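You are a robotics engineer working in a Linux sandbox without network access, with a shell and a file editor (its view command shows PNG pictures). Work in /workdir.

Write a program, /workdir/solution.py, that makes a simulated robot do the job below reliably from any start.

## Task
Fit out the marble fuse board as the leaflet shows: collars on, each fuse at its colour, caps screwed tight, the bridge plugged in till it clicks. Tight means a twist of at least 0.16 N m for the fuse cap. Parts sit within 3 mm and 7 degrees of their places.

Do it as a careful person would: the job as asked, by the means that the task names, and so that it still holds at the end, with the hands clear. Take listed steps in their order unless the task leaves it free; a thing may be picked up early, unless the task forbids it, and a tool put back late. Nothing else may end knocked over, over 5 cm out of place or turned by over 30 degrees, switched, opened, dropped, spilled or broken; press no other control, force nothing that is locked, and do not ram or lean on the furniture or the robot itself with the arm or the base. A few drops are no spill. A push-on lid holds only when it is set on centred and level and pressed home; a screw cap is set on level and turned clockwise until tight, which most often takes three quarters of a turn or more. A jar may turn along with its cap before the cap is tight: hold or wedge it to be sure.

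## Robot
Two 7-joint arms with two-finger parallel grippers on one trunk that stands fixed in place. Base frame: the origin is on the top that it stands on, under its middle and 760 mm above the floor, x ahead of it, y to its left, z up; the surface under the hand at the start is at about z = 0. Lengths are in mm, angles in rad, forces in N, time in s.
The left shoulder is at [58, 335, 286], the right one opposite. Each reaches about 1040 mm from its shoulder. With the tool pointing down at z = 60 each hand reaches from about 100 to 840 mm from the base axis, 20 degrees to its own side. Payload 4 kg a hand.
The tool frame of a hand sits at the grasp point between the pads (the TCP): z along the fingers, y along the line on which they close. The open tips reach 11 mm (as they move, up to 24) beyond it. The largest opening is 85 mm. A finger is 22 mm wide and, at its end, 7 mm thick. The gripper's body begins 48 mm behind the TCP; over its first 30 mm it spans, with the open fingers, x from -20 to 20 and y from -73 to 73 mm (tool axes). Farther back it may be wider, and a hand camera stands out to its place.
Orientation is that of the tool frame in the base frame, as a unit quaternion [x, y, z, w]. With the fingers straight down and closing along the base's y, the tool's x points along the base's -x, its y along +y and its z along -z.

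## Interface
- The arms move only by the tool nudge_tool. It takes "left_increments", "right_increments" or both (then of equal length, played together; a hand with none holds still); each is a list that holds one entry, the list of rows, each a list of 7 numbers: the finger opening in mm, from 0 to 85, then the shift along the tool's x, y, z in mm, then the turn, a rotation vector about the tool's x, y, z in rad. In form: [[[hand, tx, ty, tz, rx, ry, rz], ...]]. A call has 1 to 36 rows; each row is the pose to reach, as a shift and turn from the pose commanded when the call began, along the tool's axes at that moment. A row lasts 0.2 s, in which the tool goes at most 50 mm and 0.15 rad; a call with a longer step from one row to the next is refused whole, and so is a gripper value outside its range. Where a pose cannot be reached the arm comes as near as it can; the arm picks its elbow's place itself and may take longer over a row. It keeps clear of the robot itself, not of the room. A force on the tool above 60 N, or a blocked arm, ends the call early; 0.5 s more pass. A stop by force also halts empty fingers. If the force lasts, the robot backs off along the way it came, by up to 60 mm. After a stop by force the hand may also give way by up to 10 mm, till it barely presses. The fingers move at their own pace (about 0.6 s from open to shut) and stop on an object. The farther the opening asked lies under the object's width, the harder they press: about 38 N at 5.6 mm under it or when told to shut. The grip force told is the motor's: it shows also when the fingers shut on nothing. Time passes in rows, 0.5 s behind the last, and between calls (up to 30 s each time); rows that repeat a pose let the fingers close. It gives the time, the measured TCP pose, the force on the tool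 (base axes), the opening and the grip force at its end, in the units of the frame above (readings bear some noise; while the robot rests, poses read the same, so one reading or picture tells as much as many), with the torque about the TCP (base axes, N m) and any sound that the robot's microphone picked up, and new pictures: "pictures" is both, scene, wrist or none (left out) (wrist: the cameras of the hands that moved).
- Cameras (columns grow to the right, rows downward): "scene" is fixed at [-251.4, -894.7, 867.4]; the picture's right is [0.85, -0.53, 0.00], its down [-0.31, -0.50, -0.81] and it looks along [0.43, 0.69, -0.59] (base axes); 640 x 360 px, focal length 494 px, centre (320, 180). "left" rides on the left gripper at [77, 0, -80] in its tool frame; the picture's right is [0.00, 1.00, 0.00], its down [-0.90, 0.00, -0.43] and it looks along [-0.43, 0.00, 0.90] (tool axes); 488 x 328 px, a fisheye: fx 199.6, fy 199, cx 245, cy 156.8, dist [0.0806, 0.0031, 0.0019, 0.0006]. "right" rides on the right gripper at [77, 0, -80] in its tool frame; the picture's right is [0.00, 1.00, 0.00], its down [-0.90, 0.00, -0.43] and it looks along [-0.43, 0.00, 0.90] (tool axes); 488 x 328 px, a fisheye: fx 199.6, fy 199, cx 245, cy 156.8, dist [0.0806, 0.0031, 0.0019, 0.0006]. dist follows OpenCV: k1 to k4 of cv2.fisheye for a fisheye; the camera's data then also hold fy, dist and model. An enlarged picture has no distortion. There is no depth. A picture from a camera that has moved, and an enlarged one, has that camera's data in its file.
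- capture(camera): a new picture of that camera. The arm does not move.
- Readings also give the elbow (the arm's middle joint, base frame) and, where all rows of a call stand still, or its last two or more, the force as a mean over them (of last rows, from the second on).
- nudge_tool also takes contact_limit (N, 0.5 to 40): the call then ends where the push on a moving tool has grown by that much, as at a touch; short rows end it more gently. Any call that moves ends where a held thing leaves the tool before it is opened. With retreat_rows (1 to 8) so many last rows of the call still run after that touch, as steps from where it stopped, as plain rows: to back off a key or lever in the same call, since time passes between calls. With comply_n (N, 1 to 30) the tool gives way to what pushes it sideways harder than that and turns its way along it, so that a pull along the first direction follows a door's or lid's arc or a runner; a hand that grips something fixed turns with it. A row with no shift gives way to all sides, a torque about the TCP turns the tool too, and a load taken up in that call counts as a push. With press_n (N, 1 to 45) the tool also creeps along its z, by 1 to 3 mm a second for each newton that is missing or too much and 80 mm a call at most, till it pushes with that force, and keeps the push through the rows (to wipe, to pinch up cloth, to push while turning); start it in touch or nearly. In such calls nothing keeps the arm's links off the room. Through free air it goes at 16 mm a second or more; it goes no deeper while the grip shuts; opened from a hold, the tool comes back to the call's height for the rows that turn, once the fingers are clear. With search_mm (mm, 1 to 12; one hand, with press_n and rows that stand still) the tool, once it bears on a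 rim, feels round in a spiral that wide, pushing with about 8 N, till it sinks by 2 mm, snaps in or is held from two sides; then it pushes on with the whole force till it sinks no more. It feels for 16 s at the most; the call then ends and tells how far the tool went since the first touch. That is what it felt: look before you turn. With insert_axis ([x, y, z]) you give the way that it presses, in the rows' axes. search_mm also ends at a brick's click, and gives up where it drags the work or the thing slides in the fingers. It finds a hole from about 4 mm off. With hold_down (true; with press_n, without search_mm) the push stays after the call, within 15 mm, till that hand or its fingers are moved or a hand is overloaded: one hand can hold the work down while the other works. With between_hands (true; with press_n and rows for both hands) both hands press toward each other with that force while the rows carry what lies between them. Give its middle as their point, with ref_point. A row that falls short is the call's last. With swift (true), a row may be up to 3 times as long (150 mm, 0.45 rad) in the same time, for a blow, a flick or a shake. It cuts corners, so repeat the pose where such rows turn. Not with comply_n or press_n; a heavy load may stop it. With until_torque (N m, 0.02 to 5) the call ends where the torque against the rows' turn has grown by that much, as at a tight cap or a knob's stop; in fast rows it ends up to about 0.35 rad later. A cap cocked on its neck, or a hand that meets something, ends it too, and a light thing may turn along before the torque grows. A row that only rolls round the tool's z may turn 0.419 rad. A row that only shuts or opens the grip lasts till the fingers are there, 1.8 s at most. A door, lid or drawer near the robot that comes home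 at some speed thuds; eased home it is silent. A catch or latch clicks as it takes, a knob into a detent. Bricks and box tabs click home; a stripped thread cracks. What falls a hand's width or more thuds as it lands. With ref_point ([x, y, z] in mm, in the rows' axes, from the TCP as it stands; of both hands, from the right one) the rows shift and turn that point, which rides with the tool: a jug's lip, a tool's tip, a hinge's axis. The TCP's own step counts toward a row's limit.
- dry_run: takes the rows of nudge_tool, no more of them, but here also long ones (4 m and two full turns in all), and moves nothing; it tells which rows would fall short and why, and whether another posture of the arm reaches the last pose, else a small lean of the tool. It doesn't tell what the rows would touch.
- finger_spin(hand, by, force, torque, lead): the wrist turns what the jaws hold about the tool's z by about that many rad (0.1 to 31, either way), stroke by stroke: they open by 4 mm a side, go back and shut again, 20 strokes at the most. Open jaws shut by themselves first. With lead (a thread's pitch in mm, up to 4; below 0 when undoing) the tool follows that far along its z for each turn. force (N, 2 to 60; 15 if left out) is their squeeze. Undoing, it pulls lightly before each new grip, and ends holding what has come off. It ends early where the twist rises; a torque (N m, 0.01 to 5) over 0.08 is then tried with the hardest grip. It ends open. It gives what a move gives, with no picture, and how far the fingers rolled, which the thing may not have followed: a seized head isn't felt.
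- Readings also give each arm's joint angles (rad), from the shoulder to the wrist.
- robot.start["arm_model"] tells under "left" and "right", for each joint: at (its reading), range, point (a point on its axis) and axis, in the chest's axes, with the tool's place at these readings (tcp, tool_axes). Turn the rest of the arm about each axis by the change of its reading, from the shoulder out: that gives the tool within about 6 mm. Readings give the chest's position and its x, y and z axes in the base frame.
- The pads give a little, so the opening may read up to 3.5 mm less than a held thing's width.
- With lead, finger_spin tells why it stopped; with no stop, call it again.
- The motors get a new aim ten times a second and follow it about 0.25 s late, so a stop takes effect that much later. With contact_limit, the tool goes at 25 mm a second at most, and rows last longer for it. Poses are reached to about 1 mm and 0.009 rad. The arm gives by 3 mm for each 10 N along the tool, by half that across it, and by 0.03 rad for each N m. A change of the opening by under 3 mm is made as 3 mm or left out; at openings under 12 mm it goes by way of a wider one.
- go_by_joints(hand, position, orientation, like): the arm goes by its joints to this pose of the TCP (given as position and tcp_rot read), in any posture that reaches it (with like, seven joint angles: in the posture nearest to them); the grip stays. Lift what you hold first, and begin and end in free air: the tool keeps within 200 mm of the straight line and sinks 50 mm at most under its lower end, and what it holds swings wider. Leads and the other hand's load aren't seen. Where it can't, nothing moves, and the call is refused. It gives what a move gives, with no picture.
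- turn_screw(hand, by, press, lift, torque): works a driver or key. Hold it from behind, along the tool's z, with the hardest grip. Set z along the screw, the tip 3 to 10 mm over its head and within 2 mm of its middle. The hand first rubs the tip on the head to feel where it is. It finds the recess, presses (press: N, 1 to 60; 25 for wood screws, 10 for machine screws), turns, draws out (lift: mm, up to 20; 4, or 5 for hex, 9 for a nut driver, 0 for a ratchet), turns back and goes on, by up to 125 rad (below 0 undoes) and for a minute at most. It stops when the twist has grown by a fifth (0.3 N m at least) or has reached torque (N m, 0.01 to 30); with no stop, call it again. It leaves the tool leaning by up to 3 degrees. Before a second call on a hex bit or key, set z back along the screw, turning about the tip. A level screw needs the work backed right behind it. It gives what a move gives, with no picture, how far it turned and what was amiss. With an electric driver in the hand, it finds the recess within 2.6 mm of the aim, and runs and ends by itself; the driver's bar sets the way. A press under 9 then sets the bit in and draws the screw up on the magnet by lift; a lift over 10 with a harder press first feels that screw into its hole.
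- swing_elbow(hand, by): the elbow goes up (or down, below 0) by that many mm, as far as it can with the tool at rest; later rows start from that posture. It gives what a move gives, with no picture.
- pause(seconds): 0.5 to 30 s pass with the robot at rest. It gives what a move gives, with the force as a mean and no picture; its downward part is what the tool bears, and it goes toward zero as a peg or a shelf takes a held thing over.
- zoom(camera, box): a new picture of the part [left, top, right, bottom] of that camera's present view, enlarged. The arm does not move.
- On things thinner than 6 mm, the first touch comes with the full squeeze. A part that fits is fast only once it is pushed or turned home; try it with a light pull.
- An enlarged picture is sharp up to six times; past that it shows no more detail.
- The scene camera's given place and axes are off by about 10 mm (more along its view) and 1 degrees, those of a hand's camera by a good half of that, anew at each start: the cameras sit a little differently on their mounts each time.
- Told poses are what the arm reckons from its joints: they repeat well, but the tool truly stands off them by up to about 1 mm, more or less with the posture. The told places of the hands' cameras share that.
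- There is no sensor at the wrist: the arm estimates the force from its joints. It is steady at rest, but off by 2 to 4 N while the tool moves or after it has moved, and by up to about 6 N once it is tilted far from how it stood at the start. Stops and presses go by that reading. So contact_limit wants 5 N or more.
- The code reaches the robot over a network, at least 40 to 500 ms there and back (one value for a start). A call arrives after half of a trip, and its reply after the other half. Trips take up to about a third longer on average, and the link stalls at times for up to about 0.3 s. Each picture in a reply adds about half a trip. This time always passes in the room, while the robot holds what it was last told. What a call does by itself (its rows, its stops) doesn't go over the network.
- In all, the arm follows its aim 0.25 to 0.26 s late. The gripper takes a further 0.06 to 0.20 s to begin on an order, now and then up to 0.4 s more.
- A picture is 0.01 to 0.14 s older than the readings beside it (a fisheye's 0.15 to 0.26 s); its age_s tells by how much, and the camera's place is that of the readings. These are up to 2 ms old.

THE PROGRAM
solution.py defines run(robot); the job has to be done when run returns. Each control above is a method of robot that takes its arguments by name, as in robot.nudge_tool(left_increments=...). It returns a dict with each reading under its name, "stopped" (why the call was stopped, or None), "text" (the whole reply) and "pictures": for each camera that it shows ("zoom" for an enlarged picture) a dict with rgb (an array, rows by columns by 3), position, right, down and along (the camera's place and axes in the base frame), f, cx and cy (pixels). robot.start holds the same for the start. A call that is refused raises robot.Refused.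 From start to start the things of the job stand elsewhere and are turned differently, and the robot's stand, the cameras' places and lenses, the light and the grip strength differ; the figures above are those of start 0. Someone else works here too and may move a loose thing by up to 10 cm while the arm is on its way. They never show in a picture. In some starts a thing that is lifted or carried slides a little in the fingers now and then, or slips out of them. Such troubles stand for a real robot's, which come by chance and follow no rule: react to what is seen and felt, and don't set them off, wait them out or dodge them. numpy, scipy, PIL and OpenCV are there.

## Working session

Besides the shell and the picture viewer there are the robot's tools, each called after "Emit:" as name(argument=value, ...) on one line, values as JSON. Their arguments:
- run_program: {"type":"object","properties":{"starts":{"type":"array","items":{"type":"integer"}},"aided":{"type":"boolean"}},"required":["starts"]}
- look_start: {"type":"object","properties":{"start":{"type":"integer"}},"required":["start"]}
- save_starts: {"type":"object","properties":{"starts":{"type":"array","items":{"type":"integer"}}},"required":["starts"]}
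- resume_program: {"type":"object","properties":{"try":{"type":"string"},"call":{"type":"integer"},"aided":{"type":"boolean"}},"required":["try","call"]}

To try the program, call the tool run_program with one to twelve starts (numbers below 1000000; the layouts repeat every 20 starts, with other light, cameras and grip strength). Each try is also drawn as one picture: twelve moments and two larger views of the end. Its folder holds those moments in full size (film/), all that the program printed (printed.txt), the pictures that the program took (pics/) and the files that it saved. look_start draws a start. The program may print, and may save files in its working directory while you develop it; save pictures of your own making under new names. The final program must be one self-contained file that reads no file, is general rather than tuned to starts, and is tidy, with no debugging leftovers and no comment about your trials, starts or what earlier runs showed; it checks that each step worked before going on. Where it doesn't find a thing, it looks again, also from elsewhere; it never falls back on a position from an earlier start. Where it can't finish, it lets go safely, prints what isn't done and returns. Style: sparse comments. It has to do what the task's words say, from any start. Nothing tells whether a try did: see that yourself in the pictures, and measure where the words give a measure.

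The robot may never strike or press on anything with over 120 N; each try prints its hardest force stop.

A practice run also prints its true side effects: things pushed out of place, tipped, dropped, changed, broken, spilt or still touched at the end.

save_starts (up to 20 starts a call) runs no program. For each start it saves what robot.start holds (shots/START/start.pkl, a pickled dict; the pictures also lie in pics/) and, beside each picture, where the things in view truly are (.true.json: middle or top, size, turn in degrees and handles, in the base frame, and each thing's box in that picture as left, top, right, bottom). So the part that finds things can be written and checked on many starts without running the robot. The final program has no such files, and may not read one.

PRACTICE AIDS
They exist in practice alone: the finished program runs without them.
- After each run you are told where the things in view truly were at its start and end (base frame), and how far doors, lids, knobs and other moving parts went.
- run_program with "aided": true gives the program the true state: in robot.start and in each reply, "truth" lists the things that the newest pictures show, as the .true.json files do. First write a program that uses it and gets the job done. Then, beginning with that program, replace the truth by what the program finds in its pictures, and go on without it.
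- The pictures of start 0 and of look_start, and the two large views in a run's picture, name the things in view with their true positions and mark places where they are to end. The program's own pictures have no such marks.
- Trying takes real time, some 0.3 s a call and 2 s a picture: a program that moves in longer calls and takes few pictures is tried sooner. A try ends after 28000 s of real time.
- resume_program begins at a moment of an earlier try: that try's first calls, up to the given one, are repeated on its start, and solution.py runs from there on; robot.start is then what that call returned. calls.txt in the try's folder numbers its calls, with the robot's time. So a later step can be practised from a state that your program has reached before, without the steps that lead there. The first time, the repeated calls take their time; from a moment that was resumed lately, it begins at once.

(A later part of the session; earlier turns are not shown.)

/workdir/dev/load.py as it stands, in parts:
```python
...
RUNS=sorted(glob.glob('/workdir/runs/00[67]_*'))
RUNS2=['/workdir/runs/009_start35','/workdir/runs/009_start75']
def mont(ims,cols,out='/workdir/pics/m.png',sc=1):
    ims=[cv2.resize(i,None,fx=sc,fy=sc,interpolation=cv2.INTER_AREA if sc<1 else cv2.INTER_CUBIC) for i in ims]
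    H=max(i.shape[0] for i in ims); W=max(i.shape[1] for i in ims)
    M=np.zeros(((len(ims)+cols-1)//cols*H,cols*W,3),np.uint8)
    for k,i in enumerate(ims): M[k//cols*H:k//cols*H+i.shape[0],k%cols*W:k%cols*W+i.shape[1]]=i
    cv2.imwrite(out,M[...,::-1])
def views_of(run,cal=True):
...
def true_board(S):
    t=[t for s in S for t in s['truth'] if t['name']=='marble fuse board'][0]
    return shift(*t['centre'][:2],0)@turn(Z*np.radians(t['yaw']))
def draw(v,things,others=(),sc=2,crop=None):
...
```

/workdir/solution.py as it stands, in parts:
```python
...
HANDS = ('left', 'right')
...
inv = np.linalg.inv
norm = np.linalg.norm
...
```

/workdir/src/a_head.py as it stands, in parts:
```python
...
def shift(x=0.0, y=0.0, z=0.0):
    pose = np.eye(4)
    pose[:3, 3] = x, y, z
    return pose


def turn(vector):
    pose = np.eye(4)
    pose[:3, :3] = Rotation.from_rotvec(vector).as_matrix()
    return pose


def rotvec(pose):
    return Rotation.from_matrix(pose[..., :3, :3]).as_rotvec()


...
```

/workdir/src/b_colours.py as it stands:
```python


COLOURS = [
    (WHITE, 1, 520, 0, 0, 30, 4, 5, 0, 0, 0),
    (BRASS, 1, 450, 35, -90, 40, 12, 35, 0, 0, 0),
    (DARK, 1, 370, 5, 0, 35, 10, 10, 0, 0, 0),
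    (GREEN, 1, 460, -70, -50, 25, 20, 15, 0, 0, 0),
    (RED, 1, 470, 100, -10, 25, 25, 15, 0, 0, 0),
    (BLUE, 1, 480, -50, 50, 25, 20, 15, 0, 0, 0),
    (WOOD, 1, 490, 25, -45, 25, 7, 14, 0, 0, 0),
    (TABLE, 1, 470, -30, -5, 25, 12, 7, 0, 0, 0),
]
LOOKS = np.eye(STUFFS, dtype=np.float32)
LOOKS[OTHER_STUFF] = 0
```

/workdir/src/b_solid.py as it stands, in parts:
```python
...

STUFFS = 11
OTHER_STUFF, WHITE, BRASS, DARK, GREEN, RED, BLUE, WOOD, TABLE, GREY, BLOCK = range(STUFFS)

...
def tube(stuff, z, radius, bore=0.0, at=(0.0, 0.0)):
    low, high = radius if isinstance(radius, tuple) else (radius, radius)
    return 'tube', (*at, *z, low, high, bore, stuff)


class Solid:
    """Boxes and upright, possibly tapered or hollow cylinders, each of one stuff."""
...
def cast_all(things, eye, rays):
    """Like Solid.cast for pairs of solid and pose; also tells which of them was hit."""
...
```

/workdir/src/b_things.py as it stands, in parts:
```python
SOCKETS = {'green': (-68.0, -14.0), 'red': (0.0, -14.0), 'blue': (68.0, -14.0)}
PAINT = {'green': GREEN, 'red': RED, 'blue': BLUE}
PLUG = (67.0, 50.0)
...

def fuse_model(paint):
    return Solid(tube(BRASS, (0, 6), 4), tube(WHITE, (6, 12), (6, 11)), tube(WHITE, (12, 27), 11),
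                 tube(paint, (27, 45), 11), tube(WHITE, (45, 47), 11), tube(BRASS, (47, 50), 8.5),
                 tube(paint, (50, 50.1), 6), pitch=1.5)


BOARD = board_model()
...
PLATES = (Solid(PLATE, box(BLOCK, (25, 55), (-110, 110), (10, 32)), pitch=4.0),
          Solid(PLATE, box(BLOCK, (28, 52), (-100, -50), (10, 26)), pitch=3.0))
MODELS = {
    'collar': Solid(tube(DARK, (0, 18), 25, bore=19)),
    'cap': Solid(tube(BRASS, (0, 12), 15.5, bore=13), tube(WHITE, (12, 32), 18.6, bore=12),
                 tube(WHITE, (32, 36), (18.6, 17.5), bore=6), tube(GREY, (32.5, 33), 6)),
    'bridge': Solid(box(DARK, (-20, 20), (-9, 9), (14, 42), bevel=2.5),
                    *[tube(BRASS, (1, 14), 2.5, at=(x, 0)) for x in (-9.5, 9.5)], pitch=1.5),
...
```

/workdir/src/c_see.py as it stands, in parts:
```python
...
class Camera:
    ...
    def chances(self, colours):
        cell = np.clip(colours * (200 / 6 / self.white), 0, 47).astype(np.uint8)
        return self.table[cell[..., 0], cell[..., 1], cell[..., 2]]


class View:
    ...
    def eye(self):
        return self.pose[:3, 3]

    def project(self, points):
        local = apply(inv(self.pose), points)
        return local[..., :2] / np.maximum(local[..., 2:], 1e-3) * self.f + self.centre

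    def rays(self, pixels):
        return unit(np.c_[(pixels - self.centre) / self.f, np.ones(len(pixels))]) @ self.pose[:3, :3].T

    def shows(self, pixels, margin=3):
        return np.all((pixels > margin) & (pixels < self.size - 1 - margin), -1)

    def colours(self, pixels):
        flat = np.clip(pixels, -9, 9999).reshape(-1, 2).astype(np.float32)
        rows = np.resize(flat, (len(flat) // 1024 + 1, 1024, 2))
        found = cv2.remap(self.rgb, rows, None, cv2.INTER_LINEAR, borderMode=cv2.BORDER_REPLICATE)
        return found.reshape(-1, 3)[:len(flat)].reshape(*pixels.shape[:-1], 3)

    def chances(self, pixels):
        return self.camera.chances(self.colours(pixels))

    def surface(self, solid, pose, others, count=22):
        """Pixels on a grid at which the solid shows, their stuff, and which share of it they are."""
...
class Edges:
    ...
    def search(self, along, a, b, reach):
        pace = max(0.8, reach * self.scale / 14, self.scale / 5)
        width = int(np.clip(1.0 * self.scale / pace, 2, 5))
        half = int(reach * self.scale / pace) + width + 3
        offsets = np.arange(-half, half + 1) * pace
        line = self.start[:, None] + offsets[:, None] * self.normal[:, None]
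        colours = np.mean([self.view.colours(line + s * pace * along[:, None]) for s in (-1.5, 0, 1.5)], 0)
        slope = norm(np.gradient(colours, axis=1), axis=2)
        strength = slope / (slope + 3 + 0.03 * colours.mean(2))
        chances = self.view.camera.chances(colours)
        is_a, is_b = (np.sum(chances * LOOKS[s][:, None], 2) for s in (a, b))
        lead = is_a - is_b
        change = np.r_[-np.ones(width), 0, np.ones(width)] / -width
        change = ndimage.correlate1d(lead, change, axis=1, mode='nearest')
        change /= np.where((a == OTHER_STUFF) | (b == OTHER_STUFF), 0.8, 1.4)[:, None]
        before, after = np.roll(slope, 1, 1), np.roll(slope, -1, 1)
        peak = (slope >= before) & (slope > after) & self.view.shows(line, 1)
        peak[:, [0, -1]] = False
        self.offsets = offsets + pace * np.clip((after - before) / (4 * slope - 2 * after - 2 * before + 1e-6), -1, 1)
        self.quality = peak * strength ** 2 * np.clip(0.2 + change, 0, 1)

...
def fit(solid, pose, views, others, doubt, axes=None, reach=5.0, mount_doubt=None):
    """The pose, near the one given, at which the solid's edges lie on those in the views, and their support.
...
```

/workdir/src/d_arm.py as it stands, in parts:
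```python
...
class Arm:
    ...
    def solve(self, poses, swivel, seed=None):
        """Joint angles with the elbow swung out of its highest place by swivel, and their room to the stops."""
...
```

```bash
cd /workdir && python3 - <<'EOF'
s=open('src/b_things.py').read()
a=s.index('PLUG ='); b=s.index('def fuse_model')
s=s[:a]+'''PLUG = (66.0, 49.0)


def board_model():
    pieces = [box(WHITE, (-107, 107), (-75, 75), (0, 20), bevel=3),
              box(WHITE, (-93, 6), (39, 59), (20, 33)),
              box(WHITE, (PLUG[0] - 23, PLUG[0] + 23), (PLUG[1] - 12, PLUG[1] + 12), (20, 38))]
    pieces += [tube(BRASS, (33, 35.4), 3.4, at=(x, 49)) for x in range(-80, 0, 18)]
    pieces += [tube(DARK, (38, 38.1), 2.7, at=(PLUG[0] + x, PLUG[1])) for x in (-9.5, 9.5)]
    for colour, (x, y) in SOCKETS.items():
        pieces += [box(PAINT[colour], (x - 28.9, x + 28.9), (-70, -46), (20, 20.2)),
                   box(WHITE, (x - 27.8, x + 27.8), (y - 27.8, y + 27.8), (20, 25.5)),
                   tube(WHITE, (25.5, 36), 26, at=(x, y)),
                   tube(BRASS, (36, 58.3), 17.3, bore=15.6, at=(x, y)),
                   tube(OTHER_STUFF, (36, 54), 15.5, at=(x, y))]
    return Solid(*pieces, pitch=3.0)


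'''+s[b:]
open('src/b_things.py','w').write(s)
EOF
cat >> dev/load.py <<'EOF'
KIND={'socket collar':'collar','fuse cap':'cap','two pin bridge':'bridge','green fuse':'green fuse','red fuse':'red fuse','blue fuse':'blue fuse'}
HEIGHT={'collar':18,'cap':36,'bridge':42,'green fuse':50,'red fuse':50,'blue fuse':50}
def true_pose(t):
    k=KIND[t['name']]
    if t['tilt']>3 and t['tilt']<177: return None
    return shift(*t['centre'])@turn(Z*np.radians(t['yaw']))@turn(X*np.pi*(t['tilt']>90))@shift(0,0,-HEIGHT[k]/2)
def true_plates(S):
    out={}
    for s in S:
        for t in s['truth']:
            if t['name'] in('fuse rack','cap board'): out[t['name']]=(PLATES[t['name']=='cap board'],shift(*t['centre'][:2],0)@turn(Z*np.radians(t['yaw']+90)))
    return list(out.values())
def true_parts(s):
    return [(KIND[t['name']],true_pose(t),t) for t in s['truth'] if t['name'] in KIND]
EOF
cat > dev/t_board.py <<'EOF'
exec(open('/workdir/dev/load.py').read())
C={}
for run in RUNS+RUNS2:
    S,cams=views_of(run,False); B0=true_board(S)
    for h in HANDS:
        Q=[s for s in S if (s['tag']=='board' or s['tag'].startswith(('placed','board done'))) and s['hand']==h]; V=[s['view'] for s in Q]; cam=cams[h]
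        O=[(MODELS[k],p) for k,p,t in true_parts(Q[-1]) if p is not None]
        px,st,_=V[0].surface(BOARD,B0,O,40); cam.white=np.median(V[0].colours(px[st==WHITE]),0)
        B,sup=fit(BOARD,B0,V,O,[5,5,.3,.002,.002,.05],reach=16,mount_doubt=[6,6,6,.012,.012,.012])
        cam.white=np.median(np.concatenate([v.colours(p[s==WHITE]) for v in V for p,s,_ in [v.surface(BOARD,B,O,40)]]),0)
        D=inv(cam.told)@cam.mount; E=inv(B0)@B
        one=[ (inv(B)@fit(BOARD,B,[v],O,[5,5,5,.05,.05,.05],reach=3)[0]) for v in V]
        print(run[-7:],h[0],'sup %.2f'%sup,'mount',D[:3,3].round(1),np.degrees(rotvec(D)),'board',E[:3,3].round(1),np.degrees(rotvec(E))[2].round(1),'res',np.abs([o[:3,3] for o in one]).max(0).round(1),np.abs([np.degrees(rotvec(o)) for o in one]).max().round(2))
        C[run,h]=(cam.mount,cam.white,B)
pickle.dump(C,open('/workdir/dev/cal.pkl','wb'))
EOF
python3 dev/t_board.py
cat > dev/t_parts.py <<'EOF'
exec(open('/workdir/dev/load.py').read())
ims=[]
def add(s,kind,P):
    v=s['view']; parts=[(k,p) for k,p,t in true_parts(s) if p is not None]
    cand=[(k,p) for k,p in parts if k.endswith(kind)]
    if not cand: return
    k,p=min(cand,key=lambda a:norm(a[1][:3,3]-P))
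    if norm(p[:3,3]-P)>60: return
    O=[(MODELS[a],b) for a,b in parts if b is not p]+true_plates([s])+[(BOARD,s['board'])]
    q,sup=fit(MODELS[k],p,[v],O,[2,2,.3,.003,.003,.02],reach=3)
    ims.append(draw(v,[(MODELS[k],q)],O,crop=380))
for run in (RUNS[0],RUNS[4],RUNS2[1]):
    S,cams=views_of(run)
    for kind,tag in (('collar','near'),('fuse','near'),('cap','near'),('bridge','near'),('collar','over'),('fuse','over'),('cap','over'),('bridge','over'),('cap','placed')):
        for s in [s for s in S if s['tag'].startswith(tag) and s['tag'].endswith(kind)][:1]: add(s,kind,np.array(s['aim']))
mont(ims,5)
EOF
python3 dev/t_parts.py
```

```text
start22 l sup 0.65 mount [-5.5  7.  -0.4] [0.38 0.38 0.05] board [ 0.3  0.7 -0. ] -0.1 res [0.1 0.  0.2] 0.14
start22 r sup 0.63 mount [ 4.3 -3.5 -0.7] [-0.01 -0.18 -0.25] board [-0.1 -0.9 -0. ] -0.2 res [0.  0.1 0.3] 0.09
start26 l sup 0.61 mount [ 1.9 -4.1  2.8] [-0.18  0.09  0.14] board [0.5 0.  0. ] 0.9 res [0.  0.1 0.1] 0.09
start26 r sup 0.63 mount [-4.8 -0.6  0.5] [-0.14 -0.13  0.14] board [ 0.5 -1.3  0. ] -0.2 res [0.  0.1 0.4] 0.22
start32 l sup 0.62 mount [ 4.7  0.2 -6.9] [0.08 0.1  0.29] board [ 0.5  0.2 -0. ] 0.7 res [0.  0.1 0.1] 0.2
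start32 r sup 0.59 mount [  4.2  -2.6 -12.1] [-0.21 -0.06 -0.09] board [ 0.5  0.6 -0. ] 0.4 res [0.  0.1 0.2] 0.1
start38 l sup 0.61 mount [ 2.5 -1.8 -8.2] [0.1  0.02 0.09] board [-0.4 -1.1 -0. ] 0.1 res [0.  0.  0.2] 0.18
start38 r sup 0.59 mount [ 4.3 -3.7 10.5] [ 0.    0.63 -0.01] board [0.2 0.1 0. ] -0.4 res [0.  0.  0.1] 0.1
start23 l sup 0.62 mount [ 2.   3.4 -5.3] [0.02 0.08 0.01] board [ 0.2 -0.2 -0. ] -0.0 res [0.  0.1 0.2] 0.13
start23 r sup 0.66 mount [-0.6  3.2 -6. ] [-0.48 -0.33 -0.11] board [-0.3  0.5 -0. ] -0.3 res [0. 0. 0.] 0.04
start24 l sup 0.64 mount [-4.7  3.1  0.1] [ 0.47 -0.23  0.09] board [-0.  -0.2  0. ] 0.7 res [0. 0. 0.] 0.05
start24 r sup 0.63 mount [ 1.9  1.2 -7.8] [-0.16 -0.47  0.14] board [-0.  -0.6 -0. ] 0.6 res [0.  0.  0.1] 0.12
start25 l sup 0.63 mount [ -3.1   2.8 -10.7] [-0.19 -0.1  -0.13] board [-1.2 -1.6 -0. ] 0.5 res [0.  0.1 0.1] 0.2
start25 r sup 0.61 mount [-2.1 -1.8 -1.5] [-0.07  0.02  0.23] board [-1.3 -0.4  0. ] 0.4 res [0.  0.1 0.4] 0.2
start28 l sup 0.60 mount [-2.6  1.5 -8.3] [-0.02  0.44 -0.16] board [-0.8 -0.2 -0. ] 0.0 res [0.1 0.1 0.4] 0.06
start28 r sup 0.65 mount [ 1.8 -3.2 12. ] [ 0.31  0.3  -0.11] board [1.1 0.1 0. ] -0.2 res [0.  0.1 0.3] 0.08
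start29 l sup 0.62 mount [ 4.3 -2.6  3.7] [-0.27  0.29  0.17] board [0.2 0.4 0. ] -0.6 res [0.  0.  0.3] 0.12
start29 r sup 0.60 mount [-1.5 -3.1  6.3] [ 0.27 -0.23  0.05] board [0.4 0.4 0. ] -0.6 res [0. 0. 0.] 0.12
start30 l sup 0.64 mount [ 5.6  2.3 -8.1] [ 0.3  -0.58 -0.04] board [-0.6  0.2 -0. ] 0.7 res [0. 0. 0.] 0.14
start30 r sup 0.62 mount [-2.1  3.1 -4.8] [-0.57  0.08 -0.13] board [ 0.   1.5 -0. ] 0.4 res [0.  0.  0.2] 0.17
start33 l sup 0.61 mount [ -3.4   2.4 -16.2] [0.56 0.09 0.13] board [-0.2  0.6 -0. ] -0.6 res [0.  0.  0.1] 0.17
start33 r sup 0.67 mount [ 3.3 -2.1  4.1] [-0.05  0.23  0.04] board [-0.5 -0.1  0. ] -0.5 res [0. 0. 0.] 0.08
start39 l sup 0.64 mount [-7.  -4.7  4.4] [ 0.77  0.42 -0.05] board [ 0.6 -0.9  0. ] 0.4 res [0.1 0.  0.1] 0.15
start39 r sup 0.64 mount [-5.7 -3.1 -5.8] [-0.77 -0.37 -0.09] board [ 0.7  0.3 -0. ] 0.6 res [0.  0.  0.2] 0.08
start35 l sup 0.61 mount [-6.3 -0.7  3. ] [-0.36 -0.32  0.06] board [5.6 0.4 0. ] 0.5 res [0.3 1.  0.5] 0.61
start35 r sup 0.66 mount [-0.5 -2.2 -4.3] [-0.36 -0.6   0.15] board [ 0.7 -0.1  0. ] -0.1 res [0.7 0.5 0.8] 0.93
start75 l sup 0.65 mount [-8.3  3.  -3.2] [-0.23  0.38 -0.15] board [-0.9 -0.6  0. ] 1.2 res [0.2 0.3 1. ] 0.82
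start75 r sup 0.64 mount [-1.  -5.5 -6.3] [-0.89 -0.58 -0.52] board [-0.1 -1.  -0.4] 1.0 res [0.9 0.2 0.6] 0.54
```

View /workdir/pics/m.png

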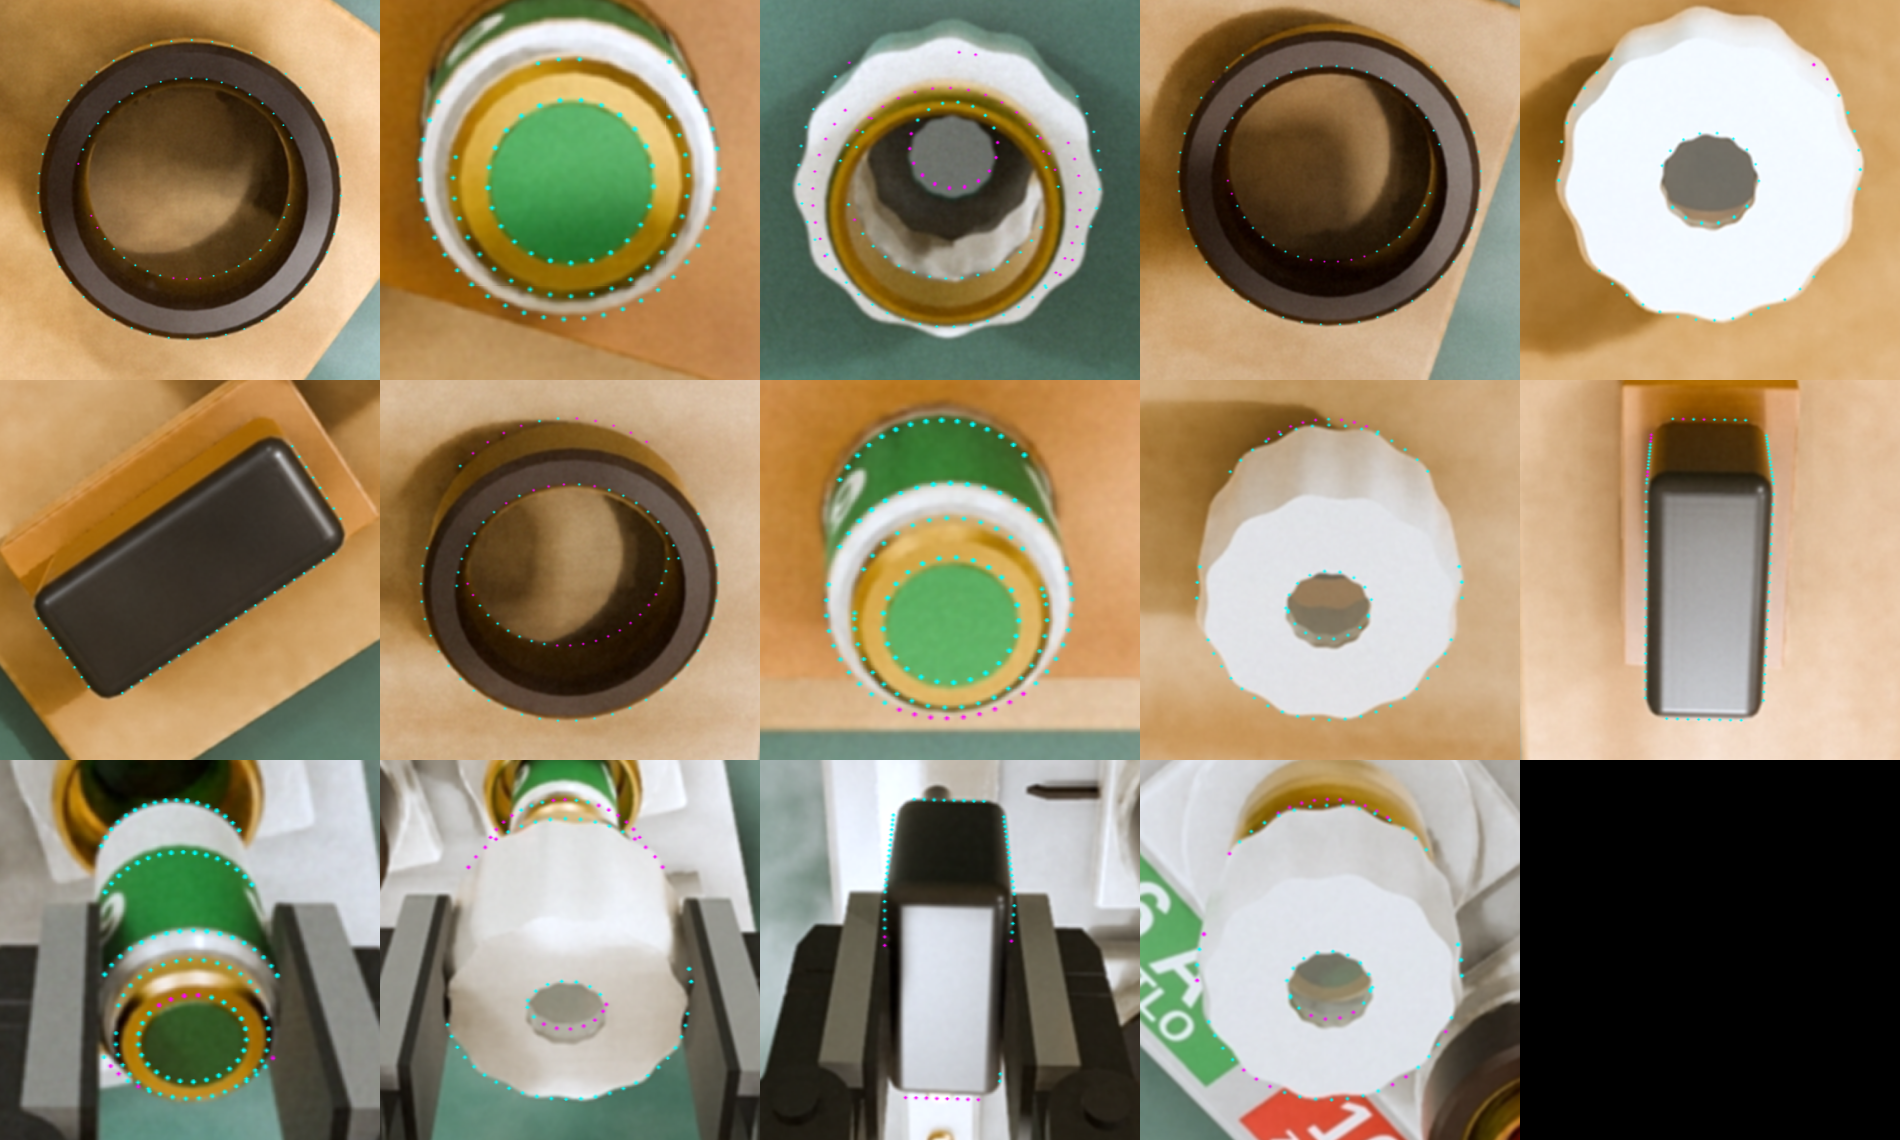

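```bash
cd /workdir && python3 - <<'EOF'
s=open('src/b_solid.py').read()
s=s.replace("""STUFFS = 11
OTHER_STUFF, WHITE, BRASS, DARK, GREEN, RED, BLUE, WOOD, TABLE, GREY, BLOCK = range(STUFFS)""","""STUFFS = 10
OTHER_STUFF, WHITE, BRASS, DARK, GREEN, RED, BLUE, WOOD, TABLE, GLASS = range(STUFFS)""")
open('src/b_solid.py','w').write(s)
s=open('src/b_things.py').read()
s=s.replace('BLOCK','WOOD').replace("""tube(WHITE, (32, 36), (18.6, 17.5), bore=6), tube(GREY, (32.5, 33), 6))""","""tube(WHITE, (32, 36), (18.6, 17.5)), tube(GLASS, (36, 36.05), 5.7))""")
open('src/b_things.py','w').write(s)
s=open('src/c_see.py').read()
s=s.replace("""        before, after = np.roll""","""        lighter = -np.gradient(colours.mean(2), axis=1) * 1.7 / (slope + 1e-6)
        change += 0.5 * lighter * np.clip(LIGHTNESS[a] - LIGHTNESS[b], -0.6, 0.6)[:, None]
        before, after = np.roll""")
open('src/c_see.py','w').write(s)
EOF
cat > dev/learn.py <<'EOF'
exec(open('/workdir/dev/load.py').read())
rng=np.random.default_rng(0)
D={k:[] for k in range(STUFFS)}
for run in RUNS+RUNS2:
    S,cams=views_of(run); plates=true_plates(S)
    if len(plates)<2: continue
    for s in S:
        if s['tag'] in('fingers','middle') or s['tag'].startswith(('turn','press','down')): continue
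        v=s['view']; parts=true_parts(s)
        things=[(BOARD,s['board'])]+plates; odd=[]
        for k,p,t in parts:
            if p is None: odd.append((Solid(tube(OTHER_STUFF,(-20,20),36)),shift(*t['centre'])))
            elif s['view'].shows(v.project(p[:3,3])):
                things.append((MODELS[k],fit(MODELS[k],p,[v],things[:3],[1,1,.3,.003,.003,.02],reach=2)[0]))
            else: things.append((MODELS[k],p))
        px=rng.uniform(4,483,(2500,2)); allt=things+odd+v.hands
        m=1.2*v.f/norm(v.eye-(np.array(s['aim']) if s['aim'] is not None else v.eye*[1,1,0]))+1.2
        res=[cast_all(allt,v.eye,v.rays(px+np.array(o)*m)) for o in((0,0),(1,0),(-1,0),(0,1),(0,-1))]
        same=np.all([(r[1]==res[0][1])&(r[2]==res[0][2]) for r in res],0); far,st,wh=res[0]
        r=v.rays(px); g=v.eye+r*(-v.eye[2]/r[:,2])[:,None]
        x0=plates[0][1][0,3]; ys=sorted(p[1][1,3] for p in plates)
        inz=(g[:,0]>130)&(g[:,0]<x0+170)&(g[:,1]>ys[0]-220)&(g[:,1]<ys[1]+105)
        st=np.where(wh<0,np.where(inz,TABLE,0),st); st[wh>=len(things)]=0
        col=v.colours(px)*200/v.camera.white
        for k in range(1,GLASS):
            for part in (0,1):
                sel=np.flatnonzero(same&(st==k)&((wh>=3)==part))[:60]; D[k].append(col[sel])
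out=[]
for k,n in ((WHITE,2),(BRASS,3),(DARK,3),(GREEN,2),(RED,2),(BLUE,2),(WOOD,2),(TABLE,3)):
    c=np.log(np.minimum(np.concatenate(D[k]),285)+12); T=np.c_[c.mean(1),c[:,0]-c[:,1],c[:,2]-c[:,1]]*100
    if k==GREEN: T=T[(T[:,1]<-22)&(T[:,2]<-15)]
    if k==RED: T=T[T[:,1]>45]
    if k==BLUE: T=T[(T[:,2]-T[:,1])>40]
    if k==BRASS: T=T[T[:,2]<-22]
    idx=np.argsort(T[:,0] if k!=TABLE else T[:,1]); R=np.zeros((len(T),n)); R[idx,np.arange(len(T))*n//len(T)]=1; U=np.ones_like(R)
    for it in range(60):
        w=R.mean(0); mu=[(R[:,j]*U[:,j])@T/(R[:,j]*U[:,j]).sum() for j in range(n)]
        cv=[((T-mu[j]).T*(R[:,j]*U[:,j]))@(T-mu[j])/R[:,j].sum()+np.diag([100,6,6]) for j in range(n)]
        M=np.stack([np.sum((T-mu[j])@inv(cv[j])*(T-mu[j]),1) for j in range(n)],1)
        R=w/np.sqrt([np.linalg.det(a) for a in cv])*(1+M/12)**-7.5; R/=R.sum(1,keepdims=True); U=15/(12+M)
    for j in range(n):
        C=cv[j]; rs=C[0,1]/C[0,0]; bs=np.linalg.solve(C[:2,:2],C[:2,2]); L=np.linalg.cholesky(C)
        name='OTHER_STUFF WHITE BRASS DARK GREEN RED BLUE WOOD TABLE'.split()[k]
        wt=w[j]*{BRASS:.6,TABLE:1.5,WOOD:1.3,GREEN:.6,BLUE:.6,RED:.6}.get(k,1)
        out.append('    (%s, %.2f, %d, %d, %d, %d, %.1f, %.1f, %.2f, %.2f, %.2f),'%(name,wt,*np.round(mu[j]),round(L[0,0]),L[1,1],L[2,2],rs,*bs))
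    print(k,len(T))
txt='''

# Shades of each stuff, in hundredths of a natural log: weight; the mean lightness, redness and blueness;
# their spreads; and how redness goes with lightness, and blueness with both.
COLOURS = (
'''+'\n'.join(out)+'''
)
LOOKS = np.eye(STUFFS, dtype=np.float32)
LOOKS[OTHER_STUFF] = 0
LOOKS[BRASS, WOOD] = 0.25
LOOKS[GLASS] = 1 - LOOKS[WHITE]
LIGHTNESS = np.full(STUFFS, 0.5)
LIGHTNESS[[WHITE, DARK, GLASS, OTHER_STUFF]] = 1.0, 0.0, 0.3, 0.7
'''
open('/workdir/src/b_colours.py','w').write(txt); print(txt)
EOF
echo "LIGHTNESS=np.full(STUFFS,.5)" >> src/b_colours.py; time python3 dev/learn.py
cat > dev/t_cls.py <<'EOF'
exec(open('/workdir/dev/load.py').read())
pal=np.array([[255,0,255],[255,255,255],[255,220,0],[0,0,0],[0,255,0],[255,0,0],[0,60,255],[170,110,60],[60,110,100],[0,0,0]],np.float32)
ims=[]
for run in (RUNS[2],RUNS[3],RUNS[5],RUNS[10]):
    S,cams=views_of(run)
    for s in S[:2]+[s for s in S if s['tag'].startswith('near')][1:3]:
        v=s['view']; ims.append((v.camera.chances(v.rgb)@pal).astype(np.uint8))
mont(ims,4,sc=0.9)
EOF
python3 dev/t_cls.py
```

```text
1 13752
2 1681
3 7824
4 2881
5 2791
6 2400
7 17228
8 17498


# Shades of each stuff, in hundredths of a natural log: weight; the mean lightness, redness and blueness;
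# their spreads; and how redness goes with lightness, and blueness with both.
COLOURS = (
    (WHITE, 0.07, 486, 10, -22, 38, 7.3, 8.5, 0.03, 0.01, -1.26),
    (WHITE, 0.93, 540, 0, 0, 24, 3.1, 3.7, -0.09, 0.12, -0.48),
    (BRASS, 0.13, 379, 35, -146, 29, 11.7, 27.6, -0.12, -0.80, 0.01),
    (BRASS, 0.17, 440, 29, -176, 24, 4.5, 26.4, -0.08, 1.08, -1.09),
    (BRASS, 0.30, 495, 21, -68, 26, 4.4, 16.5, -0.14, 0.39, -2.51),
    (DARK, 0.30, 374, 40, -84, 37, 5.0, 26.7, -0.09, -0.38, -1.56),
    (DARK, 0.03, 329, 19, -37, 29, 24.6, 9.4, 0.01, -0.14, -0.53),
    (DARK, 0.67, 440, 17, -15, 41, 6.4, 5.8, -0.16, 0.10, -0.57),
    (GREEN, 0.05, 430, -72, -74, 21, 16.2, 7.0, -0.11, 0.27, 0.19),
    (GREEN, 0.55, 484, -60, -49, 24, 11.8, 4.5, 0.60, 0.14, 0.61),
    (RED, 0.20, 436, 120, -77, 29, 8.3, 17.4, -0.41, 0.46, -1.01),
    (RED, 0.40, 492, 80, -19, 20, 12.8, 4.5, -0.61, 0.15, -0.40),
    (BLUE, 0.08, 444, -62, 56, 26, 27.5, 3.8, -0.36, 0.02, -0.25),
    (BLUE, 0.52, 502, -42, 46, 21, 11.9, 4.1, 0.52, -0.00, -0.58),
    (WOOD, 0.12, 434, 36, -99, 33, 7.2, 24.7, -0.08, 0.08, -4.03),
    (WOOD, 1.18, 515, 21, -34, 22, 4.9, 7.7, -0.20, 0.27, -1.37),
    (TABLE, 1.36, 486, -24, -8, 20, 5.7, 3.4, 0.09, 0.08, 0.14),
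    (TABLE, 0.14, 447, -22, -13, 23, 4.8, 4.4, -0.07, 0.07, -0.08),
    (TABLE, 0.00, 464, 12, -28, 51, 8.7, 10.0, 0.03, 0.03, -1.87),
)
LOOKS = np.eye(STUFFS, dtype=np.float32)
LOOKS[OTHER_STUFF] = 0
LOOKS[BRASS, WOOD] = 0.25
LOOKS[GLASS] = 1 - LOOKS[WHITE]
LIGHTNESS = np.full(STUFFS, 0.5)
LIGHTNESS[[WHITE, DARK, GLASS, OTHER_STUFF]] = 1.0, 0.0, 0.3, 0.7

real	0m16.907s
user	0m16.701s
sys	0m0.356s
```

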